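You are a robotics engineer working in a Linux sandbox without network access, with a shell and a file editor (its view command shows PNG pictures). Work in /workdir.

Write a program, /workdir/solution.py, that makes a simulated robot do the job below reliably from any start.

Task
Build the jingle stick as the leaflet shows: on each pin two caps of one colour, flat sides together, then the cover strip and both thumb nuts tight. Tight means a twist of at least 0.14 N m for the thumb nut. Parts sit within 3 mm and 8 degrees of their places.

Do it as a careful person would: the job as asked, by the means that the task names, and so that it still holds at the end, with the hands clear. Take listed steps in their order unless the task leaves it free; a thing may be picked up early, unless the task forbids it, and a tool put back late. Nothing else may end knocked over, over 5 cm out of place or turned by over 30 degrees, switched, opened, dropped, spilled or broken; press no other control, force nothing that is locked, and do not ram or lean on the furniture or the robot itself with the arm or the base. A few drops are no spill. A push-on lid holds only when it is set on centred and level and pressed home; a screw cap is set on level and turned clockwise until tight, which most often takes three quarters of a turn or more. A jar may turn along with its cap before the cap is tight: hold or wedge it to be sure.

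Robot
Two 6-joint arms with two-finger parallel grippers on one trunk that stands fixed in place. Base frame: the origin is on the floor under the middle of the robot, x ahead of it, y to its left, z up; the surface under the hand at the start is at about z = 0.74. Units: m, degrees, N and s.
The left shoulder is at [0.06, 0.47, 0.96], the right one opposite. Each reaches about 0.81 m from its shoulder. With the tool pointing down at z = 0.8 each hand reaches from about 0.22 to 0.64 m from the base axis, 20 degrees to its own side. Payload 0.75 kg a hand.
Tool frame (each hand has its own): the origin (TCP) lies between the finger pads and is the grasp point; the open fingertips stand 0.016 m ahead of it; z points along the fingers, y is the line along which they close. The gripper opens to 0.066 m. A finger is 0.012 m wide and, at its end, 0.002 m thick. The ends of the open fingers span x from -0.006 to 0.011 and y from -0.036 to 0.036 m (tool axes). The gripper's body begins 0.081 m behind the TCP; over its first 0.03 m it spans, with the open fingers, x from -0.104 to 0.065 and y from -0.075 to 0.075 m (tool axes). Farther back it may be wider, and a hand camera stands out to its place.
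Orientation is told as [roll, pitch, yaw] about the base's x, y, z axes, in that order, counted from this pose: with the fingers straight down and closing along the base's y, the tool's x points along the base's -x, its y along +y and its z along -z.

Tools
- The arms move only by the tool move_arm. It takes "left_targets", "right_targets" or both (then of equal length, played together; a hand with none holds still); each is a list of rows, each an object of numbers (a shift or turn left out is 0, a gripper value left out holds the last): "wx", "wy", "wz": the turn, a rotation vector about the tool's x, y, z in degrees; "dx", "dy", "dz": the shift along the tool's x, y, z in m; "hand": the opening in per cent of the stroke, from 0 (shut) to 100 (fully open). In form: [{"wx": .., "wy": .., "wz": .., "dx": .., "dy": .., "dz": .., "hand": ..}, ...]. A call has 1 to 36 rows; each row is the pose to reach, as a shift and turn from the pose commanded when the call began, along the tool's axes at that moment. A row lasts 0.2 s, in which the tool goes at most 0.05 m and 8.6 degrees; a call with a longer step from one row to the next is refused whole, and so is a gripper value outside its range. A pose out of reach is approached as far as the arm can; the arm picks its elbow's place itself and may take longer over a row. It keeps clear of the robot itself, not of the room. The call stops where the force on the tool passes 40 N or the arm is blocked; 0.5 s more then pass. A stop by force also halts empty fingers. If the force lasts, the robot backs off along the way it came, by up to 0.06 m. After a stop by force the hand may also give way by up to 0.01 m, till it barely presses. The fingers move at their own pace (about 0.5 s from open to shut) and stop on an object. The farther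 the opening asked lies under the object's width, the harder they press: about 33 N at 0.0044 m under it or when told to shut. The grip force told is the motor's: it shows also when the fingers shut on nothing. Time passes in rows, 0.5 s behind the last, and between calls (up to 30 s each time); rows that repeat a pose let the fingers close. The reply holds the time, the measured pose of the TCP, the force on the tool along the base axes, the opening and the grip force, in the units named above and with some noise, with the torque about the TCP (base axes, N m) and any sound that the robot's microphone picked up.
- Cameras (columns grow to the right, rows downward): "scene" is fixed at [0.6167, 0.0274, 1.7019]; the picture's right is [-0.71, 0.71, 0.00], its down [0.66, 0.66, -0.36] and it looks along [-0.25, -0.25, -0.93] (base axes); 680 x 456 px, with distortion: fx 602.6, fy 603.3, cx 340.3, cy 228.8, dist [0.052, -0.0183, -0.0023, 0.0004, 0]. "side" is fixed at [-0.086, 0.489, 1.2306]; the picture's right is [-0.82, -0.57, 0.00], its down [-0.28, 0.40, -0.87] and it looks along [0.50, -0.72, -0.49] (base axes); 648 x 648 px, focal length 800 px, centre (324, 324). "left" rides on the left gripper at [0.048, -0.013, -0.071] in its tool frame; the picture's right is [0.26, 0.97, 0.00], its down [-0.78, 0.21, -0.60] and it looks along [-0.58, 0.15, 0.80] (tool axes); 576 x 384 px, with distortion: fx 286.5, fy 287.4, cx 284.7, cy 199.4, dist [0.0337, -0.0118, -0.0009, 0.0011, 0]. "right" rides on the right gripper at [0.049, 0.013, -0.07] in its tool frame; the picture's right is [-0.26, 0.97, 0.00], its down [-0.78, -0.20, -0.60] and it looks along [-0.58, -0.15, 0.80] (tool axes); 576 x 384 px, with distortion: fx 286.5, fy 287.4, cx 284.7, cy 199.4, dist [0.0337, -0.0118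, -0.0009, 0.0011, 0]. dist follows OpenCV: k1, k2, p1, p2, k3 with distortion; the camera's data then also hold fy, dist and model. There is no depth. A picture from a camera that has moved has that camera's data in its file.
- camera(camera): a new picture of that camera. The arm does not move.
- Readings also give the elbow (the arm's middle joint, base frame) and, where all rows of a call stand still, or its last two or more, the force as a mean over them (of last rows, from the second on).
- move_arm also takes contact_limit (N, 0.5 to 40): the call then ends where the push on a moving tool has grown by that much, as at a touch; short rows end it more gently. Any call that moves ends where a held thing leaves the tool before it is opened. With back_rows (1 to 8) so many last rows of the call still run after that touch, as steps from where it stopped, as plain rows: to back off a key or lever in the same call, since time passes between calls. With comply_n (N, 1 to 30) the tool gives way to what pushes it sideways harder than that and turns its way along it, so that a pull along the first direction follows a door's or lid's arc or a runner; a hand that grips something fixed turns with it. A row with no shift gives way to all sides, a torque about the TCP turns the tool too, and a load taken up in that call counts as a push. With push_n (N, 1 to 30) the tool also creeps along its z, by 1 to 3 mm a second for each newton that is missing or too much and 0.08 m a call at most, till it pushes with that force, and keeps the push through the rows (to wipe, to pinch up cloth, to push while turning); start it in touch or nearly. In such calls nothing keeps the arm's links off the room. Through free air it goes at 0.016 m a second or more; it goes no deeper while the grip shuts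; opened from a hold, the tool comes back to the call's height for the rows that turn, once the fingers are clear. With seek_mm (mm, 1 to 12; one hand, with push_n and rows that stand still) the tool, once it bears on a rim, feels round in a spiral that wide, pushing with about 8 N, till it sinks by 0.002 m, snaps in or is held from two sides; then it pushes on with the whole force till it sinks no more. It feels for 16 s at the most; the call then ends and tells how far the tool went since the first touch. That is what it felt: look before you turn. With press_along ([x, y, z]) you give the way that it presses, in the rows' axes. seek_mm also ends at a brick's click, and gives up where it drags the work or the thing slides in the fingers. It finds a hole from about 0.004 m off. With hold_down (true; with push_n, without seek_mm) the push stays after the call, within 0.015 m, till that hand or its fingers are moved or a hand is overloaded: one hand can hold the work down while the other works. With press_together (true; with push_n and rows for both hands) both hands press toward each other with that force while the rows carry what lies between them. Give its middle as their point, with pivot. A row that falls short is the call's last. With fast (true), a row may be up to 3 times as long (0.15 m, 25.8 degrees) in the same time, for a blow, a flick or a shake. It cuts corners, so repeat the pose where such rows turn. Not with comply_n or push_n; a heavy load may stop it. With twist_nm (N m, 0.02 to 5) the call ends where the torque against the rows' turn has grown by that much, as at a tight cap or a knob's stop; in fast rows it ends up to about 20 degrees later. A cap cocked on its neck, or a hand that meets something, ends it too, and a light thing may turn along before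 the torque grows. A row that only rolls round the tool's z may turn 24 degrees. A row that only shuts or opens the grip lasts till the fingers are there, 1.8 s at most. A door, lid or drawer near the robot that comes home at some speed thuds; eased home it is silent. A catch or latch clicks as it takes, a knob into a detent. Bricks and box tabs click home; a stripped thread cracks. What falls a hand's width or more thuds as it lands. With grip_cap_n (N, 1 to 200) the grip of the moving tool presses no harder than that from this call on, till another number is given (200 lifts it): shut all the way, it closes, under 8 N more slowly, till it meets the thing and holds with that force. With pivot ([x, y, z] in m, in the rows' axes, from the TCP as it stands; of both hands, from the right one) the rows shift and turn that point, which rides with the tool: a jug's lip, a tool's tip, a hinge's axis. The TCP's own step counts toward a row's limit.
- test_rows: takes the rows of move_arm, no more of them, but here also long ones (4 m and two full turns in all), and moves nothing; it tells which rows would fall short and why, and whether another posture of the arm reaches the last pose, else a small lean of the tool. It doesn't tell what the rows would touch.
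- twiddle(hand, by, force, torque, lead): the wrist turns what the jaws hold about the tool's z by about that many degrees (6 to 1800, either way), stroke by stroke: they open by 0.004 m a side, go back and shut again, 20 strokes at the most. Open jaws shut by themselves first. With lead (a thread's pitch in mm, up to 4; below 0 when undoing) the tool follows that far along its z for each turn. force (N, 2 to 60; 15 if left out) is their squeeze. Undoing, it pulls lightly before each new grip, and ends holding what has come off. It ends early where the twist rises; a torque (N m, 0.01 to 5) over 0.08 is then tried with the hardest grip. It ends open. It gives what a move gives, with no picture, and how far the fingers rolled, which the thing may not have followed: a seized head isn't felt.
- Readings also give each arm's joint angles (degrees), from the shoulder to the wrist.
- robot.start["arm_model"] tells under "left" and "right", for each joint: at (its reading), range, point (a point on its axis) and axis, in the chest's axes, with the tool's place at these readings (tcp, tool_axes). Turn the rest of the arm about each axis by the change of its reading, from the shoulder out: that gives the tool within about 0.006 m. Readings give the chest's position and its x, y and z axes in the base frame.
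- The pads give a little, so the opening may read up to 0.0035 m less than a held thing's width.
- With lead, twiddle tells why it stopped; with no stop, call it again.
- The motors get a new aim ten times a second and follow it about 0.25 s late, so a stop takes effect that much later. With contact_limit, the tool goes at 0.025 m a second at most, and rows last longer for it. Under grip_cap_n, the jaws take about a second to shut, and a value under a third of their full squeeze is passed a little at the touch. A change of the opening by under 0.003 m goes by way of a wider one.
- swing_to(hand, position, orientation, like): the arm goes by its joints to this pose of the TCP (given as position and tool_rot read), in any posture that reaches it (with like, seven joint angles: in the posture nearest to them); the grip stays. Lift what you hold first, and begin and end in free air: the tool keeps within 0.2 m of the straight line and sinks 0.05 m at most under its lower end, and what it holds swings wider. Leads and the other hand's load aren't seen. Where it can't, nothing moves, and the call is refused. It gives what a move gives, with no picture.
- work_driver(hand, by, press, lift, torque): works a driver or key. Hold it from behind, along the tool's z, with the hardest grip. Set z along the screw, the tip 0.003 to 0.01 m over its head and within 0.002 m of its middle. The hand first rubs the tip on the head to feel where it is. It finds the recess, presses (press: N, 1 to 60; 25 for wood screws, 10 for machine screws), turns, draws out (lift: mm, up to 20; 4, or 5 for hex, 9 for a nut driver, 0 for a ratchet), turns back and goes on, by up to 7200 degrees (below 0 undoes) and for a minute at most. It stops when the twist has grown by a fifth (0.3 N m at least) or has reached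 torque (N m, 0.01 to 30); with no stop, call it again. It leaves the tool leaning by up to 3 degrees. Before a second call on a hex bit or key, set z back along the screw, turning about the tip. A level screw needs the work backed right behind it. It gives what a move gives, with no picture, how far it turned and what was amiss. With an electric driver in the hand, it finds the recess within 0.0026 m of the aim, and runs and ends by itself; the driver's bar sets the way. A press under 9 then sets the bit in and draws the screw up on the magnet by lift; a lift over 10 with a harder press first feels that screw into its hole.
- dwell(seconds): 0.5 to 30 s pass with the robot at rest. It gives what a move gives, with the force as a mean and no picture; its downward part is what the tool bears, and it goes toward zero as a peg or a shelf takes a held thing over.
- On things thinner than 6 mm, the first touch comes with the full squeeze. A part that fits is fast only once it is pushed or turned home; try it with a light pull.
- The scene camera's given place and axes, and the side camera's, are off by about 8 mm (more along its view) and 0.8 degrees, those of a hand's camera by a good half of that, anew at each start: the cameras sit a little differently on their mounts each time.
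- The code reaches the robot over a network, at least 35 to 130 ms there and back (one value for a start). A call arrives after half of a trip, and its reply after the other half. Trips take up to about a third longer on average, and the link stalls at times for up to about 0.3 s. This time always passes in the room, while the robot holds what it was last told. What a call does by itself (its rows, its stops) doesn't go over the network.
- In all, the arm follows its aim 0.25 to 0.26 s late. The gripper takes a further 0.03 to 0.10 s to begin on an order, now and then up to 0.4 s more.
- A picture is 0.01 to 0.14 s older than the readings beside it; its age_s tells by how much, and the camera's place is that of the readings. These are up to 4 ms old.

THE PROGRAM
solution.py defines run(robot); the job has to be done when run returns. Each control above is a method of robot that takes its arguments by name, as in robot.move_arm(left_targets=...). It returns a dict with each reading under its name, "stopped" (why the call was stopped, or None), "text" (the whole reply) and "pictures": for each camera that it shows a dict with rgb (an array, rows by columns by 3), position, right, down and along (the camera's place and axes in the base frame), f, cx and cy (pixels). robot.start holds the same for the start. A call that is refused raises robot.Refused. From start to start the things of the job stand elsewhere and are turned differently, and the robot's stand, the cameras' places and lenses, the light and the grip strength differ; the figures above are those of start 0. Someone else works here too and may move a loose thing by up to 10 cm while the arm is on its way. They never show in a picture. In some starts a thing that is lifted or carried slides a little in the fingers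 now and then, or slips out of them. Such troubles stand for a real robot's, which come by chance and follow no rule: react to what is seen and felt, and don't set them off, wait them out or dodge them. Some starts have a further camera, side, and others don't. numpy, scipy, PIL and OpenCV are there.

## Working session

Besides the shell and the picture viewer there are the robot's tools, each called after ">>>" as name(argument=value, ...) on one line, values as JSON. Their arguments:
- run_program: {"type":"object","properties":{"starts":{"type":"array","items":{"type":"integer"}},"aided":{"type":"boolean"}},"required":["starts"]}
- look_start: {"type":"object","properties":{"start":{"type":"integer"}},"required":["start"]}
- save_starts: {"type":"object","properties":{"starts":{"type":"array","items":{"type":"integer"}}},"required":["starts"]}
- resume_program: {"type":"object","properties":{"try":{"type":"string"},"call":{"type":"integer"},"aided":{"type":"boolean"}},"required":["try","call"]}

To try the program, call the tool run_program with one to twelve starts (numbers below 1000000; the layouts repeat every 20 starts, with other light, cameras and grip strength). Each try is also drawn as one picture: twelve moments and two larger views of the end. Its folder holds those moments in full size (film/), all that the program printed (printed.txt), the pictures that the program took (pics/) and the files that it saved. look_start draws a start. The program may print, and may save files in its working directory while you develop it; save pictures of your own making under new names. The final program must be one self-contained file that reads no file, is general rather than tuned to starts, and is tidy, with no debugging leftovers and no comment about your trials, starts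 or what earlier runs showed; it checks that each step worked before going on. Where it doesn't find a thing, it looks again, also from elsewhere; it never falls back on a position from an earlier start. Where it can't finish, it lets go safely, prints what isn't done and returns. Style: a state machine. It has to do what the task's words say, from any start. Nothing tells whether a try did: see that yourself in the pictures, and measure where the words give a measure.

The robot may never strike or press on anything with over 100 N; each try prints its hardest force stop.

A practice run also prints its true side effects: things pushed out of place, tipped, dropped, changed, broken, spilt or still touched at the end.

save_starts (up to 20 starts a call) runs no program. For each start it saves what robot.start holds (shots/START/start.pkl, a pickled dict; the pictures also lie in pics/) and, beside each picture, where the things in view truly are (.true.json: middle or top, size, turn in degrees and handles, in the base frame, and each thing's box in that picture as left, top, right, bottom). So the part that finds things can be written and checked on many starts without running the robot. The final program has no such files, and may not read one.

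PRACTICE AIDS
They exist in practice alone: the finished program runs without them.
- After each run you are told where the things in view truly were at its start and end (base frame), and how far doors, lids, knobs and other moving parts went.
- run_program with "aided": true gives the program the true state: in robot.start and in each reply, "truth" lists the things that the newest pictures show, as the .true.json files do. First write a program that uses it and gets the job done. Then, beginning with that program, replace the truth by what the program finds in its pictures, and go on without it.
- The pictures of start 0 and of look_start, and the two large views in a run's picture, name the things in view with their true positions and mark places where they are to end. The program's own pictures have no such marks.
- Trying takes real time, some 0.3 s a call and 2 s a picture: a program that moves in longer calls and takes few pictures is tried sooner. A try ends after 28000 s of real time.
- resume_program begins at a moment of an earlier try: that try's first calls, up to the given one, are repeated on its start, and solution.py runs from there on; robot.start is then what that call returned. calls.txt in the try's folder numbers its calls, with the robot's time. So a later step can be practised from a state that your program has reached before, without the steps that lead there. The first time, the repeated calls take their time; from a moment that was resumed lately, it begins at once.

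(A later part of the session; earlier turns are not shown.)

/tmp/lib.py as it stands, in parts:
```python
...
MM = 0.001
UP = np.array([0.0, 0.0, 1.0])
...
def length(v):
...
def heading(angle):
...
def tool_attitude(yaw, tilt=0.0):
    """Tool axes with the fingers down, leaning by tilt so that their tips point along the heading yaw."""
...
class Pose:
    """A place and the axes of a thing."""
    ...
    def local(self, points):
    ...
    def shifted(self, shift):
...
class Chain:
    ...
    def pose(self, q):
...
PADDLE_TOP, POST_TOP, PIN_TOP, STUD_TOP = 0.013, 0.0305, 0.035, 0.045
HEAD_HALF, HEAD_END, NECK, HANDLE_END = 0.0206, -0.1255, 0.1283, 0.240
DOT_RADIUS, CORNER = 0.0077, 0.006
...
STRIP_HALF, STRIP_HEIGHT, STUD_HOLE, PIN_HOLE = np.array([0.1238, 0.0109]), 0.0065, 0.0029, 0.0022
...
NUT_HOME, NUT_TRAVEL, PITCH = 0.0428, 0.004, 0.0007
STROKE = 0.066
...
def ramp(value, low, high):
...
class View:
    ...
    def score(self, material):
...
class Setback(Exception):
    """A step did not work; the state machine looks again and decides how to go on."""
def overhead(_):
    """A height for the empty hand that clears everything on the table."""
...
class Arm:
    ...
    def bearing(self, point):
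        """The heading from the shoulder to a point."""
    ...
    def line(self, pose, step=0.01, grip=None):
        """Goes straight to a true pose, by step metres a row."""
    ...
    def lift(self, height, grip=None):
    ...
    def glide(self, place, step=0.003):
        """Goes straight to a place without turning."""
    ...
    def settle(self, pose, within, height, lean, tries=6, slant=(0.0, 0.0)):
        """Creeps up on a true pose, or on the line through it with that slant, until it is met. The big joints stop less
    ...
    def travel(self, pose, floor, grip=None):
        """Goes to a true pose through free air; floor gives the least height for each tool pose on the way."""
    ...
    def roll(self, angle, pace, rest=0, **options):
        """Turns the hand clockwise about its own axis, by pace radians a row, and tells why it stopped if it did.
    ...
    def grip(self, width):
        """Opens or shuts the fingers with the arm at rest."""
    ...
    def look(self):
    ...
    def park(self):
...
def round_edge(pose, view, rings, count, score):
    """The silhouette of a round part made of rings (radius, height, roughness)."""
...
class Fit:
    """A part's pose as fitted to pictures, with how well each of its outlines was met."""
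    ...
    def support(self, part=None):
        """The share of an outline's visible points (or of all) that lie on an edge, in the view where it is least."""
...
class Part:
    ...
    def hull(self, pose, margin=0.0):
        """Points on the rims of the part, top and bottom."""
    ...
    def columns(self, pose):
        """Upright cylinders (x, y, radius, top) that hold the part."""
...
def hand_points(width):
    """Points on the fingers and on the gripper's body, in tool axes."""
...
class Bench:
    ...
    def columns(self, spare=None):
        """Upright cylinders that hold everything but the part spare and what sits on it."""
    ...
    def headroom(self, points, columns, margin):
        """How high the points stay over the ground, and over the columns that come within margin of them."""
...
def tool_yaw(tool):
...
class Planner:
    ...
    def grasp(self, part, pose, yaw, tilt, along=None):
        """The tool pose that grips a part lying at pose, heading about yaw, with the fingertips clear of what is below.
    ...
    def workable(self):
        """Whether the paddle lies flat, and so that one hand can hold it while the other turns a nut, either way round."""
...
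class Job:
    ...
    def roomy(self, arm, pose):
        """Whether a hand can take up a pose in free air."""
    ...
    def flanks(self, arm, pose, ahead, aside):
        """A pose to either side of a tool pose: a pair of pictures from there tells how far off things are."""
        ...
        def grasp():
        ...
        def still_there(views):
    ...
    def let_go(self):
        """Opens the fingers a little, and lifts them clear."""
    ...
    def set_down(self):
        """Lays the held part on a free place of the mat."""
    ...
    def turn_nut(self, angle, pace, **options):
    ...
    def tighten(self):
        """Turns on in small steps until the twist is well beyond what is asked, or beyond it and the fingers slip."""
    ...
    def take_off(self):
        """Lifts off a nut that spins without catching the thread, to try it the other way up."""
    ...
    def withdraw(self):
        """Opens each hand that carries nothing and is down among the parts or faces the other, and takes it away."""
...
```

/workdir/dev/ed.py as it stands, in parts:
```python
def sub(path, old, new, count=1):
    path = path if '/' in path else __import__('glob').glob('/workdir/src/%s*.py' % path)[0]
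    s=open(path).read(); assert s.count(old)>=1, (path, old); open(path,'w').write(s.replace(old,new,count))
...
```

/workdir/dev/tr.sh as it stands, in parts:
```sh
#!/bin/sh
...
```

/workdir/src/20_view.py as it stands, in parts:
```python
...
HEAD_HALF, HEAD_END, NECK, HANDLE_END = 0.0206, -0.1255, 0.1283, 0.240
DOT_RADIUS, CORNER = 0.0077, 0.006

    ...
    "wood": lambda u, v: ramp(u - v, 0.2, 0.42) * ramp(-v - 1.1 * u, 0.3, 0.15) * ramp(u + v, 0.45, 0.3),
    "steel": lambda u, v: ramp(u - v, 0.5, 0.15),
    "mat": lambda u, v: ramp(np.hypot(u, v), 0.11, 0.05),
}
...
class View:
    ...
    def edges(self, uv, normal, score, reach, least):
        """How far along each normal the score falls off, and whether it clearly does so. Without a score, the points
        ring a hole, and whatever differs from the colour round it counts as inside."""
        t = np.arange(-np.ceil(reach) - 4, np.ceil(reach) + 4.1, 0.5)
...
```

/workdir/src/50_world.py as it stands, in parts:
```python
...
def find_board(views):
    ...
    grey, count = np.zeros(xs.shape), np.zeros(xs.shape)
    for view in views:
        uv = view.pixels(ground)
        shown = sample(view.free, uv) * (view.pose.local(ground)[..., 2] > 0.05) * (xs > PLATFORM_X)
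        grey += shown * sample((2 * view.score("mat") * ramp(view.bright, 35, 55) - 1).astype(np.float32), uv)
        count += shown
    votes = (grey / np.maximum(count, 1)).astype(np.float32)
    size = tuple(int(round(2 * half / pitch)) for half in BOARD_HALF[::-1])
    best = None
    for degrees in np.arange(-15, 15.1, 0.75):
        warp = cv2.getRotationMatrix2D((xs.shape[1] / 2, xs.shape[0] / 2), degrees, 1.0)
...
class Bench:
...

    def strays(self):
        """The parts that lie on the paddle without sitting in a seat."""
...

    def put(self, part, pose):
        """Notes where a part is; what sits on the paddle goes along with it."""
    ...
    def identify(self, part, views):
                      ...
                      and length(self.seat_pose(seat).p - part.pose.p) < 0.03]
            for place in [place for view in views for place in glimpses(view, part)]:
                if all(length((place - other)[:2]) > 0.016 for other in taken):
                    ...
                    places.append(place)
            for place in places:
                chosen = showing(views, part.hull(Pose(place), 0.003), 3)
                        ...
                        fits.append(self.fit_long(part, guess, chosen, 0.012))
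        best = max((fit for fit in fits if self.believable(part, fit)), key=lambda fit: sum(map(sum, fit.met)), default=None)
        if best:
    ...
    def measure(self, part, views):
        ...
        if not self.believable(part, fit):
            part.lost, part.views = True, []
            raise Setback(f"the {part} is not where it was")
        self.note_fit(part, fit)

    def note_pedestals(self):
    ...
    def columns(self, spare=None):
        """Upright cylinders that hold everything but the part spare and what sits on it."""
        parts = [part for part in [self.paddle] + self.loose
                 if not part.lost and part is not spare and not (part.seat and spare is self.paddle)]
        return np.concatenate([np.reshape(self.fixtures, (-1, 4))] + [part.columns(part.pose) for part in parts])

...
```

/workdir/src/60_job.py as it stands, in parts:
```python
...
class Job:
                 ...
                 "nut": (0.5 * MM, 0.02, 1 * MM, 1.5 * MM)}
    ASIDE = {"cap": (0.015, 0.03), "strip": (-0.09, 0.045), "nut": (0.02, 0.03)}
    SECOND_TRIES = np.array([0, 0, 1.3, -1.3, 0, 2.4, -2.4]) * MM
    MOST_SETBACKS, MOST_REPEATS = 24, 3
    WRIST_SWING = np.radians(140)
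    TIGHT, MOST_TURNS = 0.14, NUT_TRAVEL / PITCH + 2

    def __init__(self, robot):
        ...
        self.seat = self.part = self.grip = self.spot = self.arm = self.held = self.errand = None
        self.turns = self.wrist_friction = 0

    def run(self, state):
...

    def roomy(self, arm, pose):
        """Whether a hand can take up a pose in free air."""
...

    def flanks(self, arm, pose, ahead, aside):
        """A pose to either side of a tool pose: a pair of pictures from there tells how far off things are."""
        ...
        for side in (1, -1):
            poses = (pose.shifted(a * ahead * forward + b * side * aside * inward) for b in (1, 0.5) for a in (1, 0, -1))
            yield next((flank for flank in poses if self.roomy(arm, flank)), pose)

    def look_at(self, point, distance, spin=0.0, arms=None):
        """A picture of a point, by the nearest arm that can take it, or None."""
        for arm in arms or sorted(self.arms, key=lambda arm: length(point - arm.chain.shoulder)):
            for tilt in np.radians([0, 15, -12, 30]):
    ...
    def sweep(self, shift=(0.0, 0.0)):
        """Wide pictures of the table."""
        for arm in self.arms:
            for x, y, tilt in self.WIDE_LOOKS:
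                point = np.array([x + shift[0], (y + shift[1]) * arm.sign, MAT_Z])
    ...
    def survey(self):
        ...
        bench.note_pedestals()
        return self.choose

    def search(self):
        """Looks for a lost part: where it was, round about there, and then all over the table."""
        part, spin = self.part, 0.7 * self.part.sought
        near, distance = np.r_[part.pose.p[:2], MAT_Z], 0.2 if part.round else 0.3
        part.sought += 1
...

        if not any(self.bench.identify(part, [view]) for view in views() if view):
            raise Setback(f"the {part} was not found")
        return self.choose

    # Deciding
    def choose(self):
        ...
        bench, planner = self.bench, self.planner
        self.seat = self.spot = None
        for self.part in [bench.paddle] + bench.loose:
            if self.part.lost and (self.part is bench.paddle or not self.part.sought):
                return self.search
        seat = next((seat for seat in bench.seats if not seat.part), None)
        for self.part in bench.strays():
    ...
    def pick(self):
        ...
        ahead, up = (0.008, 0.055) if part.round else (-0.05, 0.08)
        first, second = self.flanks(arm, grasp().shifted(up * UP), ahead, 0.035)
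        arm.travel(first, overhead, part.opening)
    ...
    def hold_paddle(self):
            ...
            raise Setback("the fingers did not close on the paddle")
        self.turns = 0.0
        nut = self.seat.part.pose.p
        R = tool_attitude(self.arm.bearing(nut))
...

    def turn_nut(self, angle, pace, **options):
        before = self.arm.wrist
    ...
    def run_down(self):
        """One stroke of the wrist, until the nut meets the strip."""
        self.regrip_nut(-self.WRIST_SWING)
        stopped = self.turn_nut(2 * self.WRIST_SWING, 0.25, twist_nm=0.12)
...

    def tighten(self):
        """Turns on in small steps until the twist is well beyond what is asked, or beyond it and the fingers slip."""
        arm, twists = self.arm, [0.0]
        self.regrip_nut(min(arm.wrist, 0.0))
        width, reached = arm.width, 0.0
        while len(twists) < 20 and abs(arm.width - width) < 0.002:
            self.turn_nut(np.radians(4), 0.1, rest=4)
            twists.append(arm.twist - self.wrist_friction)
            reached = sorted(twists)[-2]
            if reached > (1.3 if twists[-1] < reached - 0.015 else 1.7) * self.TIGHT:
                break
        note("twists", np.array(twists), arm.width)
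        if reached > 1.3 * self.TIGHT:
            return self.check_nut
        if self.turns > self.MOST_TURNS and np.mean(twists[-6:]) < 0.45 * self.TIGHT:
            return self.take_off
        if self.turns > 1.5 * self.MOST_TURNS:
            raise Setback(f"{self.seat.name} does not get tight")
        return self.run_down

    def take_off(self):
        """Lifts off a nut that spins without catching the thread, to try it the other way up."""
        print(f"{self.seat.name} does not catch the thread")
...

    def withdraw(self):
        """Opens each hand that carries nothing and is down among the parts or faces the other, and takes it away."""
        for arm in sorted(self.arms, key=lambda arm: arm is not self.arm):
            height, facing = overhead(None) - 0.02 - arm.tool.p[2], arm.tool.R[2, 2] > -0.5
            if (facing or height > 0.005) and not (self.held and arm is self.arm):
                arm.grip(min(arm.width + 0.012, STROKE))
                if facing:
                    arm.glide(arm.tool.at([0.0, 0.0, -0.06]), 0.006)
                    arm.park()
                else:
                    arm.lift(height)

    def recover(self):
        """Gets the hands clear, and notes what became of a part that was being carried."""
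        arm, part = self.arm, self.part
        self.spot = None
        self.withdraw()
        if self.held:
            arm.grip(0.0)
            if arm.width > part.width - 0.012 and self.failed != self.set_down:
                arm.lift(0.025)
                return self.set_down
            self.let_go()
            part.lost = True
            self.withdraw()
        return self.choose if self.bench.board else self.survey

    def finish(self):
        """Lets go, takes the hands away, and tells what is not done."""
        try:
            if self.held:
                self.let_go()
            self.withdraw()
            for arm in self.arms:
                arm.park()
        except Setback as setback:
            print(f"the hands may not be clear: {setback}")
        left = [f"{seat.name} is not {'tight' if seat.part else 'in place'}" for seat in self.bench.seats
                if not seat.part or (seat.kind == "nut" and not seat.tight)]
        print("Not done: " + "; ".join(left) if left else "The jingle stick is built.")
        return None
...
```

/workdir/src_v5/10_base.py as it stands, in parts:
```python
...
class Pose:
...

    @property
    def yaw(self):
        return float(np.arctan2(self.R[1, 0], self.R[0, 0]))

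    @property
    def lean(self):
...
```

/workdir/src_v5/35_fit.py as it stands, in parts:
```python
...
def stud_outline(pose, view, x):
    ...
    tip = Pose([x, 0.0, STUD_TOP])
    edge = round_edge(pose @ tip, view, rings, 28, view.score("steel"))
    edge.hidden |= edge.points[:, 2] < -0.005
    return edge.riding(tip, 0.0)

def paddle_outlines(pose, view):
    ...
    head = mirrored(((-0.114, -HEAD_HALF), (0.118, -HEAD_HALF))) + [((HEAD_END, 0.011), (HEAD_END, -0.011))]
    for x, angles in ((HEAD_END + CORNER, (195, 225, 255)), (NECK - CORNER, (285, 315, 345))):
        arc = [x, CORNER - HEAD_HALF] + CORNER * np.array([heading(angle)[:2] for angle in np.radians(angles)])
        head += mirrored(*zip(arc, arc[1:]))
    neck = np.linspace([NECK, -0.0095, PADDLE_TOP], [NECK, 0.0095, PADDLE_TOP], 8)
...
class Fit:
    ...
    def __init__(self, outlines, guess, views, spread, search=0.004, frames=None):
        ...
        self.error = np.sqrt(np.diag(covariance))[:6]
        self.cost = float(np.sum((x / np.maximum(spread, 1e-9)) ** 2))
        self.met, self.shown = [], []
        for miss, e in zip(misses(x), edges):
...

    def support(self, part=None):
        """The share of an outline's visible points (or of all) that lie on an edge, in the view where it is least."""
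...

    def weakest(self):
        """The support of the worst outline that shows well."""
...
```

```bash
cd /workdir
cat > /tmp/e.py <<'E'
from ed import *
sub('20','DOT_RADIUS, CORNER = 0.0077, 0.006','DOT_RADIUS, HEAD_CORNER, NECK_CORNER = 0.0077, 0.009, 0.005')
sub('35','''    for x, angles in ((HEAD_END + CORNER, (195, 225, 255)), (NECK - CORNER, (285, 315, 345))):
        arc = [x, CORNER - HEAD_HALF] + CORNER * np.array([heading(angle)[:2] for angle in np.radians(angles)])
''','''    for x, radius, middle in ((HEAD_END + HEAD_CORNER, HEAD_CORNER, 225), (NECK - NECK_CORNER, NECK_CORNER, 315)):
        arc = [x, radius - HEAD_HALF] + radius * np.array([heading(np.radians(middle + by))[:2] for by in (-30, 0, 30)])
''')
sub('35','''    edge = round_edge(pose @ tip, view, rings, 28, view.score("steel"))
    edge.hidden |= edge.points[:, 2] < -0.005
''','''    edge = round_edge(pose @ tip, view, rings, 28, None)
    edge.hidden |= edge.points[:, 2] < -0.005
    edge.least = 0.2
''')
sub('20','''    "steel": lambda u, v: ramp(u - v, 0.5, 0.15),
''','')
sub('20','''Without a score, the points
        ring a hole, and whatever differs from the colour round it counts as inside."""''','''Without a score, the points
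        ring a hole or a stud, and whatever differs from the colour round it counts as inside."""''')
between('35','''    def support(self, part=None):''','''    def weakest''','''    def support(self):
        """The share of the visible points that lie on an edge; a view that disagrees with the others pulls it down."""
        met, shown = np.sum(self.met, 1), np.sum(self.shown, 1)
        return float(min(met.sum() / max(shown.sum(), 20), 0.15 + np.min(met / np.maximum(shown, 20))))

''')
sub('50','''            part.lost, part.views = True, []
            raise Setback(f"the {part} is not where it was")''','''            part.lost, part.views = True, []
            if part.seat:
                self.empty(part.seat)
            raise Setback(f"the {part} is not where it was")''')
between('50','''            for place in [place for view in views for place in glimpses(view, part)]:''','''            for place in places:''','''            for view in views:
                for place in glimpses(view, part):
                    if all(length((place - other)[:2]) > 0.016 for other in taken):
                        taken.append(place)
                        places.append(place)
                    rise = (view.pose.p - place) / (view.pose.p - place)[2]
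                    raised = (place + height * rise for height in (PADDLE_TOP, POST_TOP + STRIP_HEIGHT))
                    places += [point for point in raised if part.pose and self.on_paddle(point)]
''')
sub('50','''key=lambda fit: sum(map(sum, fit.met)), default=None)''','''default=None,
                   key=lambda fit: np.sum(fit.met) - fit.strain / 2)''')
sub('35','''        self.cost = float(np.sum((x / np.maximum(spread, 1e-9)) ** 2))
''','''        self.cost = self.strain = float(np.sum((x / np.maximum(spread, 1e-9)) ** 2))
''')
between('50','''    def strays(self):''','''    def put(self''','''    def on_paddle(self, point):
        x, y, z = self.paddle.pose.local(point)
        return HEAD_END - 0.005 < x < NECK and abs(y) < HEAD_HALF + 0.008 and z > PADDLE_TOP

    def strays(self):
        """The parts that lie on the paddle without sitting in a seat."""
        return [part for part in self.loose if part.round and not (part.lost or part.seat) and self.on_paddle(part.pose.p)]

''')
sub('60','''ASIDE = {"cap": (0.015, 0.03), "strip": (-0.09, 0.045), "nut": (0.02, 0.03)}''','''ASIDE = {"cap": (0.005, 0.03, 0.012), "strip": (-0.09, 0.045, 0.0), "nut": (0.005, 0.03, 0.018)}''')
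sub('60','''    def flanks(self, arm, pose, ahead, aside):''','''    def flanks(self, arm, pose, ahead, aside, up):''')
sub('60','''            poses = (pose.shifted(a * ahead * forward + b * side * aside * inward) for b in (1, 0.5) for a in (1, 0, -1))
            yield next((flank for flank in poses if self.roomy(arm, flank)), pose)
''','''            poses = [pose.shifted(a * ahead * forward + b * side * aside * inward + c * up * UP)
                     for b, c in ((1, 1), (0.6, 1), (0.6, 0.75), (0, 0.75)) for a in (1, 0)]
            yield next((flank for flank in poses if self.roomy(arm, flank)), poses[-1])

    def look_from_flanks(self, arm, pose, ahead, up, opening):
        """A pair of pictures from over a tool pose."""
        first, second = self.flanks(arm, pose, ahead, 0.035, up)
        arm.travel(first, overhead, opening)
        view = arm.look()
        arm.line(second, 0.015)
        return [view, arm.look()]
''')
between('60','''        first, second = self.flanks(arm, grasp().shifted(up * UP), ahead, 0.035)''','''            return self.choose
        arm.line(grasp().shifted(0.04 * UP), 0.012)''','''        if not still_there(self.look_from_flanks(arm, grasp(), ahead, up, part.opening)):
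''')
sub('60','''        if not any(self.bench.identify(part, [view]) for view in views() if view):
            raise Setback(f"the {part} was not found")
        return self.choose
''','''        if not any(self.bench.identify(part, [view]) for view in views() if view):
            raise Setback(f"the {part} was not found")
        return self.choose
''')
between('60','''        self.turns = 0.0
        nut = self.seat.part.pose.p''','''    def turn_nut(self''','''        nut = self.part.pose.p
        views = self.look_from_flanks(self.arm, Pose(nut, tool_attitude(self.arm.bearing(nut))), 0.0, 0.06, self.part.opening)
        bench.measure(paddle, views)
        bench.measure(self.part, views)
        self.turns, self.nut_top, self.twists = 0.0, self.part.pose.p[2], []
        self.arm.glide(self.part.pose.p + 0.04 * UP, 0.012)
        self.arm.roll(np.radians(20), 0.1, rest=6)
        self.wrist_friction = self.arm.twist
        note("wrist friction", self.wrist_friction)
        return self.run_down

    def regrip_nut(self, wrist, spot):
        """Turns the open hand back to a wrist angle and grips the nut with its middle at a spot, in tool axes."""
        arm, seat = self.arm, self.seat
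        arm.grip(self.part.width + 0.014)
        arm.roll(wrist - arm.wrist, 0.4)
        home = min(self.nut_top, self.bench.paddle.pose.p[2] + NUT_HOME)
        guess = Pose(np.r_[self.part.pose.p[:2], max(self.nut_top - self.turns * PITCH, home)])
        for _ in range(2):
            fit = Fit(nut_outlines, guess, [arm.look()], (0.004, 0.004, 0.0003, 0.01, 0.01, 0), 0.005)
            note("nut", fit.pose.p, fit.met[0], fit.shown[0])
            if fit.support() < 0.6:
                raise Setback(f"{seat.name} has moved from under the hand")
            self.part.pose, R = Pose(fit.pose.p), tool_attitude(tool_yaw(arm.tool))
            tool = Pose(fit.pose.p - R @ spot, R)
            if arm.tool.p[2] < tool.p[2] + 0.015:
                break
            arm.line(tool.shifted(0.012 * UP))
        arm.settle(tool, 0.8 * MM, 0.9 * MM, 0.015)
        arm.grip(0.0)
        if abs(arm.width - self.part.width) > 0.002:
            raise Setback(f"the fingers did not close on {seat.name}")

''')
sub('60','''self.regrip_nut(-self.WRIST_SWING)''','''self.regrip_nut(-self.WRIST_SWING, self.ON_AXIS)''')
sub('60','''    WRIST_SWING = np.radians(140)
''','''    # A nut is spun on the wrist's axis, and tightened in the middle of the pads.
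    WRIST_SWING, ON_AXIS, MID_PAD = np.radians(140), np.array([0.0, 0.0, 0.013]), np.array([0.0022, 0.0, 0.012])
''')
sub('60','''        self.turns = self.wrist_friction = 0
''','''        self.turns = self.wrist_friction = self.nut_top = self.twists = None
''')
between('60','''    def tighten(self):''','''    def take_off(self):''','''    def tighten(self):
        """Turns on in small steps until the twist is well beyond what is asked, or beyond it and the fingers slip."""
        arm, twists = self.arm, [0.0]
        self.regrip_nut(min(arm.wrist, 0.0), self.MID_PAD)
        reached = 0.0
        while len(twists) < 12 and arm.width > self.part.width - 0.001:
            self.turn_nut(np.radians(4), 0.1, rest=3)
            twists.append(arm.twist - self.wrist_friction)
            reached = sorted(twists)[-2]
            if reached > (1.3 if twists[-1] < reached - 0.015 else 1.7) * self.TIGHT:
                break
        note("twists", np.array(twists), arm.width)
        self.twists.append(reached)
        if reached > 1.3 * self.TIGHT or sum(twist > self.TIGHT for twist in self.twists) > 2:
            return self.check_nut
        if len(self.twists) > 6:
            raise Setback(f"{self.seat.name} does not get tight")
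        if self.turns > self.MOST_TURNS and np.mean(twists[1:]) < 0.35 * self.TIGHT > max(self.twists) - 0.05:
            return self.take_off
        return self.tighten if reached > 0.7 * self.TIGHT else self.run_down

''')
sub('60','''        self.spot = None
        self.withdraw()
        if self.held:''','''        self.spot = None
        self.withdraw()
        if self.failed in (self.place, self.check_seat, self.run_down, self.tighten):
            self.bench.paddle.lost = True
        if self.held:''')
sub('60','''"""Gets the hands clear, and notes what became of a part that was being carried."""''','''"""Gets the hands clear, doubts a paddle that may have been pushed, and sees to a part that was being carried."""''')
E
PYTHONPATH=dev python3 /tmp/e.py && dev/build.sh && grep -n "lost" src/50_world.py | cut -c1-170
```

```text
built
23:    """A loose part. While it is lost or in a hand, its pose is where it last lay. views are close pictures of it there,
33:        self.pose, self.lost, self.seat, self.offset = None, True, None, None
204:        seat.part, part.seat, part.lost = part, seat, False
213:        seat.part.seat, seat.part.lost = None, True
222:        return [part for part in self.loose if part.round and not (part.lost or part.seat) and self.on_paddle(part.pose.p)]
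226:        part.pose, part.lost, part.sought = pose, False, 0
243:        places = {part: pose @ part.offset if part.seat else part.pose for part in self.loose if not part.lost}
258:        return [other for other in self.loose if part.round and other.round and other is not part and not other.lost
301:            if part.kind == "nut" and not self.paddle.lost:
327:        return not part.lost
337:            part.lost, part.views = True, []
346:            if not part.lost and part.kind == "cap":
348:        if not self.strip.lost:
357:                 if not part.lost and part is not spare and not (part.seat and spare is self.paddle)]
```

```bash
cd /workdir && cat > /tmp/e.py <<'E'
from ed import *
sub('60','''np.mean(twists[1:]) < 0.35 * self.TIGHT > max(self.twists) - 0.05:''','''np.mean(twists[1:]) < 0.45 * self.TIGHT and max(self.twists) < self.TIGHT:''')
sub('50','''        """Upright cylinders that hold everything but the part spare and what sits on it."""
        parts = [part for part in [self.paddle] + self.loose
                 if not part.lost and part is not spare and not (part.seat and spare is self.paddle)]
''','''        """Upright cylinders that hold everything but the part spare and what sits on it."""
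        known = [self.paddle] * bool(self.paddle.pose) + [part for part in self.loose if not part.lost]
        parts = [part for part in known if part is not spare and not (part.seat and spare is self.paddle)]
''')
sub('60','''    def roomy(self, arm, pose):''','''    @property
    def empty_arms(self):
        return [arm for arm in self.arms if not (self.held and arm is self.arm)]

    def roomy(self, arm, pose):''')
sub('60','''sorted(self.arms, key=lambda arm: length(point - arm.chain.shoulder))''','''sorted(self.empty_arms, key=lambda arm: length(point - arm.chain.shoulder))''')
sub('60','''        for arm in self.arms:
            for x, y, tilt in self.WIDE_LOOKS:''','''        for arm in self.empty_arms:
            for x, y, tilt in self.WIDE_LOOKS:''')
sub('60','''    def search(self):
        """Looks for a lost part: where it was, round about there, and then all over the table."""
        part, spin = self.part, 0.7 * self.part.sought
''','''    def find(self, part):
        """Looks for a lost part: where it was, round about there, and then all over the table; each time from elsewhere."""
        spin = 0.7 * part.sought
''')
sub('60','''            raise Setback(f"the {part} was not found")
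        return self.choose
''','''            raise Setback(f"the {part} was not found")

    def search(self):
        self.find(self.part)
        return self.choose
''')
between('60','''    def withdraw(self):''','''        left = [f"{seat.name}''','''    def withdraw(self):
        """Opens each hand that carries nothing and is down among the parts or faces the other, and takes it away."""
        for arm in sorted(self.empty_arms, key=lambda arm: arm is not self.arm):
            height, facing = overhead(None) - 0.02 - arm.tool.p[2], arm.tool.R[2, 2] > -0.5
            if facing or height > 0.005:
                arm.grip(min(arm.width + 0.012, STROKE))
                if facing:
                    arm.glide(arm.tool.at([0.0, 0.0, -0.06]), 0.006)
                    arm.park()
                else:
                    arm.lift(height)

    def abandon(self):
        """Lowers the held part onto whatever is below it, and lets go."""
        bench, arm, part = self.bench, self.arm, self.part
        points = arm.tool.at(np.concatenate([part.hull(self.held), hand_points(part.width)]))
        with suppress(Setback):
            arm.glide(arm.tool.p - UP * max(bench.headroom(points, bench.columns(part), 0.003) - 0.002, 0.0), 0.006)
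        self.let_go()
        part.lost = True

    def recover(self):
        """Gets the hands clear, doubts a paddle that may have been pushed, and sees to a part that was being carried."""
        arm, part, paddle = self.arm, self.part, self.bench.paddle
        again = self.failed == self.place and paddle.lost and self.setbacks.count(self.setbacks[-1]) % 2
        paddle.lost |= self.failed in (self.place, self.check_seat, self.run_down, self.tighten)
        self.spot = None
        self.withdraw()
        if self.held:
            arm.grip(0.0)
            if arm.width < part.width - 0.012:
                self.let_go()
                part.lost = True
            elif self.failed == self.set_down:
                self.abandon()
            else:
                arm.lift(0.025)
                if paddle.lost and part is not paddle:
                    self.find(paddle)
                return self.place if again and self.planner.workable() else self.set_down
            self.withdraw()
        return self.choose if self.bench.board else self.survey

    def finish(self):
        """Puts down what is held, takes the hands away, and tells what is not done."""
        try:
            self.withdraw()
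            if self.held:
                with suppress(Setback):
                    self.set_down()
            if self.held:
                self.abandon()
            self.withdraw()
            for arm in self.arms:
                arm.park()
        except Setback as setback:
            print(f"the hands may not be clear: {setback}")
''')
E
PYTHONPATH=dev python3 /tmp/e.py && dev/build.sh 028_start25 352 choose; sed -n '/^class Pose/,/^def /p' src/10_base.py | head -50
```

```text
built
class Pose:
    """A place and the axes of a thing."""

    def __init__(self, p, R=None):
        self.p = np.array(p, float)
        self.R = np.eye(3) if R is None else np.array(R, float)

    def __matmul__(self, other):
        return Pose(self.p + self.R @ other.p, self.R @ other.R)

    def inverse(self):
        return Pose(-self.R.T @ self.p, self.R.T)

    def at(self, local):
        return np.asarray(local, float) @ self.R.T + self.p

    def local(self, points):
        return (np.asarray(points, float) - self.p) @ self.R

    def shifted(self, shift):
        return Pose(self.p + shift, self.R)

    def nudged(self, step):
        """The pose after a shift step[:3] and a turn step[3:], both along the outer frame's axes."""
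        return Pose(self.p + step[:3], turn(step[3:]) @ self.R)

    def toward(self, other, share):
        return Pose(self.p + share * (other.p - self.p), self.R @ turn(share * turn_of(self.R.T @ other.R)))

    @property
    def yaw(self):
        return float(np.arctan2(self.R[1, 0], self.R[0, 0]))

    @property
    def lean(self):
        """How far the z axis is from the vertical, whichever way up."""
        return float(np.arccos(min(1.0, abs(self.R[2, 2]))))


def turn_between(a, b):
```

>>> resume_program(try="028_start25", call=352, aided=true)

```text
start 25: the program ran to its end; ended at 1281 s after 405 calls; force stops 0; side effects: none; picture: runs/031_start25/film.png
truly, at the start (base frame, m): jingle paddle middle [0.491, -0.192, 0.772], turned -90.0 degrees; blue jingle cap middle [0.406, 0.05, 0.76], turned 90.0 degrees; blue jingle cap middle [0.481, -0.465, 0.76], turned 90.0 degrees; yellow jingle cap middle [0.481, 0.12, 0.76], turned 90.0 degrees; yellow jingle cap middle [0.406, -0.34, 0.76], turned 90.0 degrees; green jingle cap middle [0.406, -0.405, 0.76], turned 90.0 degrees; green jingle cap middle [0.406, 0.12, 0.76], turned 90.0 degrees; red jingle cap middle [0.406, -0.47, 0.76], turned 90.0 degrees; red jingle cap middle [0.481, 0.05, 0.76], turned 90.0 degrees; cover strip middle [0.401, -0.135, 0.76], turned -90.0 degrees; thumb nut middle [0.543, -0.032, 0.754], turned 90.0 degrees; thumb nut middle [0.468, -0.518, 0.754], turned 114.0 degrees; jingle stick project board middle [0.446, -0.165, 0.751], turned -90.0 degrees; jingle stick leaflet middle [0.77, -0.233, 0.873], turned -92.0 degrees
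truly, at the end (base frame, m): jingle paddle middle [0.335, -0.173, 0.772], turned -89.0 degrees; blue jingle cap middle [0.333, -0.05, 0.766], turned 76.0 degrees; blue jingle cap middle [0.334, -0.05, 0.772], turned 148.0 degrees; yellow jingle cap middle [0.334, -0.094, 0.766], turned 78.0 degrees; yellow jingle cap middle [0.335, -0.094, 0.772], turned 134.0 degrees; green jingle cap middle [0.334, -0.138, 0.766], turned 120.0 degrees; green jingle cap middle [0.334, -0.137, 0.772], turned 60.0 degrees; red jingle cap middle [0.334, -0.182, 0.766], turned 136.0 degrees; red jingle cap middle [0.335, -0.182, 0.772], turned 59.0 degrees; cover strip middle [0.334, -0.115, 0.783], turned -90.0 degrees; thumb nut middle [0.336, -0.224, 0.792], turned 40.0 degrees; thumb nut middle [0.333, -0.008, 0.792], turned 143.0 degrees; teal t-shirt middle [0.659, -0.678, 0.776], its own corners (two of the hem, then the upper outer ends) [[0.655, -0.599, 0.745], [0.663, -0.671, 0.745], [0.561, -0.727, 0.745], [0.736, -0.623, 0.745]], the middle of its top edge [0.636, -0.762, 0.749], 20% lying open; shirt basket middle [0.65, -0.675, 0.765], turned -180.0 degrees; jingle stick project board middle [0.446, -0.165, 0.751], turned -90.0 degrees
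tighten: the fingers did not close on the thumb nut at the head
hold_paddle: the paddle is not where it was
The jingle stick is built.
```

```bash
cd /workdir; dev/tr.sh 031_start25 352 900 | grep -vE "costs|== (choose|fetch|recover|run_down)|in hand|^[0-9]+ nut|stroke" | cut -c1-170 | head -60
```

```text
352 == pick nut the thumb nut at the head
352 grip right 0 0 0.1856 None
356 measure nut [0.4613 -0.5218 0.7515] moved [0.94 -2.13 -2.23] 0 lean 1.76 [39 16] [42 16] [0.06 0.05]
359 measure nut [0.4612 -0.5219 0.7514] moved [-0.05 -0.11 -0.07] 0 lean 1.64 [41 9] [42 16] [0.05 0.04]
363 grasp miss [-0.83 -0.03 0.19] [0.80 -0.50 -0.80]
364 width 0.0195 20.5
366 == place nut the thumb nut at the head
370 measure paddle [0.3264 -0.1129 0.7486] moved [0.22 0.19 -0.60] -0.0189 lean 0.0650 [29 0 0 0 0 0 0 14 3 0 0 0 8 0] [32 0 0 0 0 0 0 23 5 0 0 0 16 0] [0.14 0.08]
381 thread True [1.13 -0.48 -2.14] [-1.50 -2.40 -1.80]
383 down miss [-0.25 -0.17 0.56] [-1.80 -1.80 -1.90]
385 == check_seat nut the thumb nut at the head
388 measure paddle [0.3276 -0.1133 0.7486] moved [1.22 -0.40 -0.05] -0.2066 lean 0.0882 [16 0 0 0 0 0 0 9 0 0 0 0 0 0] [16 0 0 0 0 0 0 15 0 0 0 0 0 0] [0.32 0.19]
388 measure nut [0.3276 -0.0049 0.7963] moved [0.0501 0.4422 0.8903] 0 lean 1.69 [40 16] [42 16] [0.06 0.07]
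388 seated [-0.4422 0.0504 0.8903] 0
388 == pick nut the thumb nut at the handle
388 grip right 45 28 2.83 None
392 measure nut [0.5386 -0.0352 0.7516] moved [0.98 0.39 -1.73] 0 lean 0.7761 [10 0] [11 0] [0.14 0.06]
395 measure nut [0.5387 -0.0353 0.7518] moved [0.08 -0.08 0.25] 0 lean 1.02 [42 15] [42 16] [0.08 0.05]
402 grasp miss [0.26 -0.07 -2.06] [-1 -1.30 0.40]
403 width 0.0198 20
405 == place nut the thumb nut at the handle
409 measure paddle [0.3286 -0.1130 0.7482] moved [1.05 0.29 -0.36] 0.0323 lean 0.0905 [3 22 1 0 0 0 0 21 0 0 5 8 0 14] [4 22 1 0 0 0 0 22 0 0 5 9 0 17] [0.18 0.08]
415 thread True [0.23 0.17 -2.43] [1.30 1.70 -0.80]
417 down miss [0.49 0.64 0.15] [0.80 1.70 -2]
419 == check_seat nut the thumb nut at the handle
422 measure paddle [0.3274 -0.1127 0.7492] moved [-1.28 0.34 0.95] 0.1461 lean 0.1848 [131 3 8 0 0 0 0 56 12 12 12 12 42 0] [135 3 8 0 0 0 0 81 12 12 12 12 42 0] [0.04 0.
422 measure nut [0.3280 -0.2210 0.7965] moved [0.27 -0.31 0.53] 0 lean 0.8242 [33 16] [42 16] [0.06 0.05]
422 seated [0.31 0.27 0.53] 0
422 == hold_paddle nut the thumb nut at the head
424 measure paddle [0.3275 -0.1121 0.7491] moved [0.10 0.60 -0.08] 0.1608 lean 0.0604 [116 0 0 0 0 0 0 62 7 12 12 12 42 41] [123 0 0 0 0 0 0 76 12 12 12 12 42 42] [0.04 0
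429 holder 0.0416 19.7
433 measure paddle [0.3276 -0.1130 0.7479] moved [0.18 -0.97 -1.15] 0.0141 lean 0.3059 [33 0 0 0 0 0 0 11 0 0 0 0 40 0] [39 0 0 0 0 0 0 15 0 0 0 0 42 0] [0.10 0.08]
433 measure nut [0.3265 -0.0053 0.7950] moved [-0.40 -0.49 -0.59] 0 lean 1.67 [40 15] [42 16] [0.05 0.06]
435 wrist friction 0.0600
497 STOPPED move_arm stopped in row 20 (left hand): the held thing left the tool; the commanded pose is now the measured one
497 == tighten nut the thumb nut at the head
507 SETBACK the fingers did not close on the thumb nut at the head
511 == search paddle None
522 found paddle [0.3260 -0.1196 0.7488] [0.00 0.00 1.00] -89.8 0.96
522 == hold_paddle nut the thumb nut at the head
524 measure paddle [0.3270 -0.1189 0.7492] moved [0.95 0.73 0.40] 0.0729 lean 0.0366 [115 0 0 0 0 0 0 57 9 12 12 12 21 42] [119 0 0 0 0 0 0 76 12 12 12 12 42 42] [0.04 0.
528 holder 0.0416 19.9
532 measure paddle [0.3270 -0.1194 0.7486] moved [0.06 -0.53 -0.59] 0.3977 lean 0.4155 [43 0 0 0 0 0 0 12 0 0 0 0 41 0] [45 0 0 0 0 0 0 14 0 0 0 0 42 0] [0.06 0.06]
532 measure nut [0.3253 -0.0116 0.7909] moved [-0.43 -0.47 -5.42] 0 lean 1.93 [36 16] [42 16] [0.05 0.05]
534 wrist friction 0.0500
545 STOPPED move_arm stopped in row 3 (left hand): the torque grew by the amount asked; the commanded pose is now the measured one
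545 == tighten nut the thumb nut at the head
558 twists [0 0.19 0.20 0.10] 0.0198
558 == check_nut nut the thumb nut at the head
567 measure paddle [0.3278 -0.1188 0.7485] moved [0.82 0.57 -0.05] -0.3230 lean 0.5073 [50 0 0 0 0 0 0 34 12 0 0 0 34 0] [52 0 0 0 0 0 0 37 12 0 0 0 42 0] [0.03 0.07]
567 measure nut [0.3270 -0.0115 0.7892] moved [-0.17 -0.94 -7.02] 0 lean 2.18 [42 16] [42 16] [0.06 0.07]
567 == hold_paddle nut the thumb nut at the handle
569 measure paddle [0.3277 -0.1185 0.7481] moved [-0.13 0.32 -0.42] 0.0939 lean 0.5326 [120 2 0 0 0 0 0 69 12 12 11 9 42 42] [120 15 0 0 0 0 0 77 12 12 12 12 42 42] [0.04
569 SETBACK the paddle is not where it was
569 == search paddle None
580 found paddle [0.3268 -0.1185 0.7494] [0.00 0.00 1.00] -89.7 0.91
580 == hold_paddle nut the thumb nut at the handle
583 measure paddle [0.3276 -0.1187 0.7480] moved [0.86 -0.17 -1.49] 0.1322 lean 0.4680 [122 14 0 0 0 0 0 72 12 12 10 4 42 41] [122 23 0 0 0 0 0 78 12 12 12 12 42 42] [0.0
588 holder 0.0416 20.2
592 measure paddle [0.3281 -0.1187 0.7491] moved [0.45 -0.07 1.16] -0.1682 lean 0.3466 [51 14 8 0 0 0 0 22 0 0 0 12 0 42] [56 15 8 0 0 0 0 32 0 0 0 12 0 42] [0.06 0.09]
```

```bash
cd /workdir; dev/tr.sh 031_start25 435 512 | grep -vE "== run_down" | cut -c1-150; dev/tr.sh 031_start25 592 900 | grep -vE "== run_down" | cut -c1-150 | tail -22; python3 - <<'E'
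import pickle,numpy as np
st,log=pickle.load(open('runs/031_start25/log.pkl','rb'))
for i,(n,k,r) in enumerate(log):
    c=i+353
    if 486<=c<=508:
        t=[(x['centre'],x['yaw']) for x in r.get('truth',[]) if (x['name']=='thumb nut' and x['centre'][1]>-0.1)]
        print(c,n[:4],r.get('left_position'),r.get('left_tool_rot'),r.get('left_grip_width'),r.get('left_contact_force'),t)
E
```

```text
435 wrist friction 0.0600
438 nut [0.3274 -0.0043 0.7950] [35 16] [42 16]
440 nut [0.3276 -0.0047 0.7951] [41 15] [42 16]
444 stroke 0.7762 -140.8 0.0800 [1.70 -3.40 0.80] 0.0191
447 nut [0.3296 -0.0041 0.7946] [42 10] [42 16]
452 stroke 1.55 -140.8 0.0800 [-3.30 3.50 -0.90] 0.0198
455 nut [0.3299 -0.0040 0.7941] [42 10] [42 16]
460 stroke 2.33 -139.5 0.0600 [-2.40 2.40 0.40] 0.0201
463 nut [0.3302 -0.0033 0.7935] [42 12] [42 16]
468 stroke 3.11 -141.1 0.0800 [0.10 -2.30 0.10] 0.0191
471 nut [0.3308 -0.0035 0.7930] [42 9] [42 16]
474 stroke 3.88 -140.4 0.0300 [0.10 -0.20 0.40] 0.0191
477 nut [0.3310 -0.0030 0.7925] [41 10] [42 16]
480 stroke 4.66 -140.7 0.1100 [-1.70 2.50 -0.60] 0.0198
483 nut [0.3317 -0.0034 0.7919] [42 9] [42 16]
486 stroke 5.44 -140.8 0.0800 [-1.10 1 1] 0.0201
489 nut [0.3329 -0.0040 0.7914] [41 10] [42 16]
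497 STOPPED move_arm stopped in row 20 (left hand): the held thing left the tool; the commanded pose is now the measured one
497 stroke 6.18 -127.3 -0.0600 [-1 0.90 0.80] 0
497 == tighten nut the thumb nut at the head
500 nut [0.3358 -0.0136 0.7908] [18 0] [18 3]
507 SETBACK the fingers did not close on the thumb nut at the head
507 == recover nut the thumb nut at the head
511 == choose nut the thumb nut at the head
511 == search paddle None
657 stroke 6.10 101.7 -0.1300 [-1.10 -1.70 0.10] 0.0191
657 == tighten nut the thumb nut at the handle
660 nut [0.3318 -0.2257 0.7918] [42 14] [42 16]
675 twists [0 0.13 0.10 0.08 0.04 0 0 0.08 0.10 0.19 0.15 0.16] 0.0198
675 == tighten nut the thumb nut at the handle
678 nut [0.3310 -0.2257 0.7918] [42 12] [42 16]
693 twists [0 0.18 0.10 0.08 0.07 0.01 0.06 0.04 0.08 0.11 0.14 0.09] 0.0198
693 == tighten nut the thumb nut at the handle
696 nut [0.3306 -0.2258 0.7918] [39 14] [42 16]
710 twists [0 0.17 0.12 0.12 0.06 0.11 0.01 0.03 0.07 0.07 0.18 0.05] 0.0198
710 == tighten nut the thumb nut at the handle
713 nut [0.3310 -0.2257 0.7918] [40 15] [42 16]
727 twists [0 0.10 0.14 0.12 0.09 0.05 0.03 0.02 -0.01 0.07 0.09 0.15] 0.0198
727 == tighten nut the thumb nut at the handle
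730 nut [0.3302 -0.2260 0.7918] [40 16] [42 16]
747 twists [0 0.12 0.09 0.07 0.08 0.08 0.03 0.03 -0.03 0.09 0.15 0.17] 0.0195
747 == check_nut nut the thumb nut at the handle
756 measure paddle [0.3293 -0.1174 0.7495] moved [1.17 1.31 0.42] 0.1140 lean 0.2983 [132 4 8 0 0 0 0 55 12 12 12 12 42 42] [137 6 8 0 0 0 0 82 12 12 
756 measure nut [0.3302 -0.2254 0.7910] moved [-0.01 0.23 -5.82] 0 lean 2.03 [42 16] [42 16] [0.07 0.06]
756 nut home [108.0 0.15 41.5] 0
756 == choose nut the thumb nut at the handle
756 == finish nut None
486 move [0.3349, -0.0062, 0.8046] [-2.1, 2.8, 156.7] 0.0201 [-1.1, 1.0, 1.0] [([0.337, -0.002, 0.793], 2.0)]
487 move [0.3344, -0.0053, 0.8049] [-2.3, 2.5, 156.6] 0.034 [-3.8, 6.3, 0.4] [([0.337, -0.002, 0.792], 2.0)]
488 move [0.3357, -0.0068, 0.8052] [-3.3, -1.6, 76.7] 0.034 [-1.2, 1.4, -0.3] [([0.337, -0.002, 0.792], 2.0)]
489 came None None None None [([0.337, -0.002, 0.792], 2.0)]
490 move [0.3362, -0.0072, 0.8045] [-3.5, -1.4, 76.5] 0.034 [1.7, -2.0, -0.5] [([0.337, -0.002, 0.792], 2.0)]
491 move [0.336, -0.0067, 0.8044] [-2.8, -1.0, 76.6] 0.034 [-1.1, 0.6, 1.1] [([0.337, -0.002, 0.792], 2.0)]
492 move [0.337, -0.0065, 0.8043] [-3.0, -1.1, 76.4] 0.034 [0.9, -1.3, -1.5] [([0.337, -0.002, 0.792], 2.0)]
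493 move [0.335, -0.0053, 0.8042] [-2.4, -1.3, 76.4] 0.034 [-3.7, 6.3, 0.1] [([0.337, -0.002, 0.792], 2.0)]
494 move [0.3366, -0.0057, 0.8045] [-2.9, -1.3, 76.6] 0.034 [1.3, -1.1, 0.0] [([0.337, -0.002, 0.792], 2.0)]
495 move [0.3364, -0.0058, 0.8045] [-2.8, -1.2, 76.7] 0.034 [-1.8, 1.7, -0.5] [([0.337, -0.002, 0.792], 2.0)]
496 move [0.3361, -0.0061, 0.8045] [-2.6, -1.1, 76.7] 0.0198 [-0.2, -1.0, -0.1] [([0.337, -0.002, 0.792], 3.0)]
497 move [0.3406, -0.0048, 0.8045] [-0.9, 3.2, 171.0] 0.0 [-1.0, 0.9, 0.8] [([0.328, -0.001, 0.792], 149.0)]
498 move [0.3406, -0.0048, 0.8044] [-0.9, 3.2, 171.1] 0.034 [0.1, 0.3, 0.1] [([0.328, -0.001, 0.792], 149.0)]
499 move [0.3504, 0.0073, 0.8045] [3.8, 0.2, -61.9] 0.033 [0.6, 5.2, 8.6] [([0.341, -0.011, 0.792], 147.0)]
500 came None None None None [([0.341, -0.011, 0.792], 147.0)]
501 move [0.3551, 0.0032, 0.8045] [3.8, 1.5, -60.7] 0.032 [-1.4, 14.5, 12.1] [([0.346, -0.015, 0.792], 147.0)]
502 move [0.3563, 0.0014, 0.8043] [3.5, 0.8, -60.2] 0.0317 [-0.6, 15.3, 12.4] [([0.348, -0.017, 0.792], 146.0)]
503 move [0.3573, 0.0006, 0.8037] [3.1, 0.4, -59.7] 0.0314 [-2.3, 20.4, 13.9] [([0.349, -0.018, 0.792], 146.0)]
504 move [0.3579, -0.0005, 0.8036] [3.0, 0.1, -59.7] 0.0314 [1.9, 11.6, 14.1] [([0.35, -0.019, 0.792], 146.0)]
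505 move [0.3587, -0.0021, 0.8036] [3.0, -0.5, -59.5] 0.031 [2.4, 14.3, 16.7] [([0.35, -0.021, 0.792], 146.0)]
506 move [0.3588, -0.0026, 0.8036] [3.0, -0.7, -59.5] 0.031 [-0.5, 20.4, 15.7] [([0.351, -0.021, 0.792], 146.0)]
507 move [0.3467, -0.0138, 0.8032] [2.6, -1.7, -60.7] 0.0 [-4.2, 20.7, 12.2] [([0.353, -0.023, 0.792], 146.0)]
508 move [0.3502, -0.0118, 0.8034] [2.8, -1.7, -60.1] 0.0099 [-1.1, 17.5, 12.1] [([0.351, -0.024, 0.792], 146.0)]
```

```bash
cd /workdir && dev/tr.sh 031_start25 592 657 "friction|stroke|STOP" | cut -c1-100; python3 - <<'E'
import pickle,numpy as np
st,log=pickle.load(open('runs/031_start25/log.pkl','rb'))
def row(c,side,sel):
    n,k,r=log[c-353]
    t=[x['yaw'] for x in r.get('truth',[]) if (x['name']=='thumb nut' and sel(x['centre'][1]))]
    p=[x['yaw'] for x in r.get('truth',[]) if 'paddle' in x['name']]
    return '%d:%s/%s'%(c,int(t[0]-p[0]) if t and p else '-',r.get(side+'_ft_torque',[0,0,0])[2]) if n!='camera' else ''
print(' '.join(row(c,'right',lambda y:y<-0.1) for c in range(650,748)))
print(' '.join(row(c,'left',lambda y:y>-0.1) for c in range(540,559)))
E
```

```text
594 wrist friction 0.0800
604 stroke 0.7750 140.2 0.1200 [-0.70 -2.40 0.40] 0.0201
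613 stroke 1.55 139.9 0.1000 [0.40 2.40 0.50] 0.0191
619 stroke 2.33 140.7 0.0600 [-0.40 0 -0.40] 0.0191
625 stroke 3.10 140.2 0.0400 [0.40 0.50 0] 0.0198
633 stroke 3.88 140.4 0.1200 [0.30 0.70 -0.40] 0.0201
641 stroke 4.66 140.9 0.0400 [-0.10 0.80 0.50] 0.0191
647 stroke 5.43 140.4 0.1300 [1.30 -0.50 -0.20] 0.0191
657 STOPPED move_arm stopped in row 18 (right hand): the torque grew by the amount asked; the comman
657 stroke 6.10 101.7 -0.1300 [-1.10 -1.70 0.10] 0.0191
 651:-6/0.04 652:-6/-0.04 653:-6/-0.06 654:-6/0.01 655:-6/-0.08 656:-6/0.01 657:139/-0.13 658:139/-0.05 659:139/-0.1  661:139/0.03 662:139/0.03 663:139/0.07 664:139/0.03 665:139/0.21 666:139/0.18 667:138/0.16 668:138/0.12 669:138/0.08 670:138/0.08 671:138/0.16 672:138/0.18 673:135/0.27 674:135/0.23 675:135/0.24 676:135/0.05 677:135/-0.06  679:135/0.0 680:135/-0.1 681:135/0.03 682:135/-0.02 683:134/0.26 684:134/0.18 685:134/0.16 686:134/0.15 687:134/0.09 688:134/0.14 689:134/0.12 690:134/0.16 691:133/0.19 692:133/0.22 693:133/0.17 694:133/0.07 695:133/-0.02  697:133/-0.06 698:133/-0.01 699:133/0.07 700:133/0.25 701:133/0.2 702:133/0.2 703:132/0.14 704:132/0.19 705:132/0.09 706:132/0.11 707:132/0.15 708:132/0.15 709:132/0.26 710:132/0.13 711:132/0.09 712:132/0.02  714:132/-0.01 715:132/0.09 716:132/0.08 717:132/0.18 718:131/0.22 719:131/0.2 720:131/0.17 721:131/0.13 722:131/0.11 723:131/0.1 724:131/0.07 725:131/0.15 726:131/0.17 727:131/0.23 728:131/0.09 729:131/-0.09  731:131/-0.04 732:131/0.04 733:131/-0.01 734:131/0.03 735:131/0.01 736:131/-0.02 737:130/0.2 738:130/0.17 739:130/0.15 740:130/0.16 741:130/0.16 742:130/0.11 743:130/0.11 744:130/0.05 745:130/0.17 746:130/0.23 747:129/0.25
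540:238/0.07 541:238/0.0 542:238/-0.02 543:238/-0.03 544:238/-0.06 545:236/-0.08 546:236/-0.03 547:236/-0.01  549:236/-0.06 550:236/0.05 551:236/0.06 552:236/0.04 553:236/0.08 554:236/-0.01 555:236/0.08 556:233/0.24 557:232/0.25 558:232/0.15
```

```bash
cd /workdir && python3 - <<'E'
import pickle,numpy as np
st,log=pickle.load(open('runs/031_start25/log.pkl','rb'))
n,k,r=log[673-353]; print(k); print([x for x in r if x not in log[657-353][2]]); print([l for l in r['text'].split('\n') if 'right' in l or 'mean' in l][:12])
# the idle left hand's torque: rest rows vs none
a=np.array([log[c-353][2]['left_ft_torque'] for c in range(700,711)]); print(a.std(0))
a=np.array([log[c-353][2]['right_ft_torque'] for c in range(700,711)]); print(a.std(0))
E
```

```text
{'right_targets': [{'wz': 4.0}, {'wz': 4.0}, {'wz': 4.0}, {'wz': 4.0}]}
['left_mean force', 'right_mean force']
['left_mean force: [-0.07, 1.0, 0.33]', 'right_position: [0.3378, -0.2186, 0.8043]', 'right_tool_rot: [1.2, -0.6, 4.5]', 'right_contact_force: [1.5, 0.3, 1.3]', 'right_mean force: [1.42, -0.62, 0.53]', 'right_ft_torque: [-0.04, 0.11, 0.27]', 'right_grip_width: 0.0195', 'right_finger_force: 19.5', 'right_joint angles: [41.8, 20.7, 0.0, 115.3, 0.9, 42.9, 36.6]', 'right_elbow: [0.181, -0.3621, 1.2199]', "right joints allow a turn about the tool's z of: [130.0, -210.0]"]
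[0.01970862 0.02065058 0.02917601]
[0.08520272 0.05445447 0.0522233 ]
```

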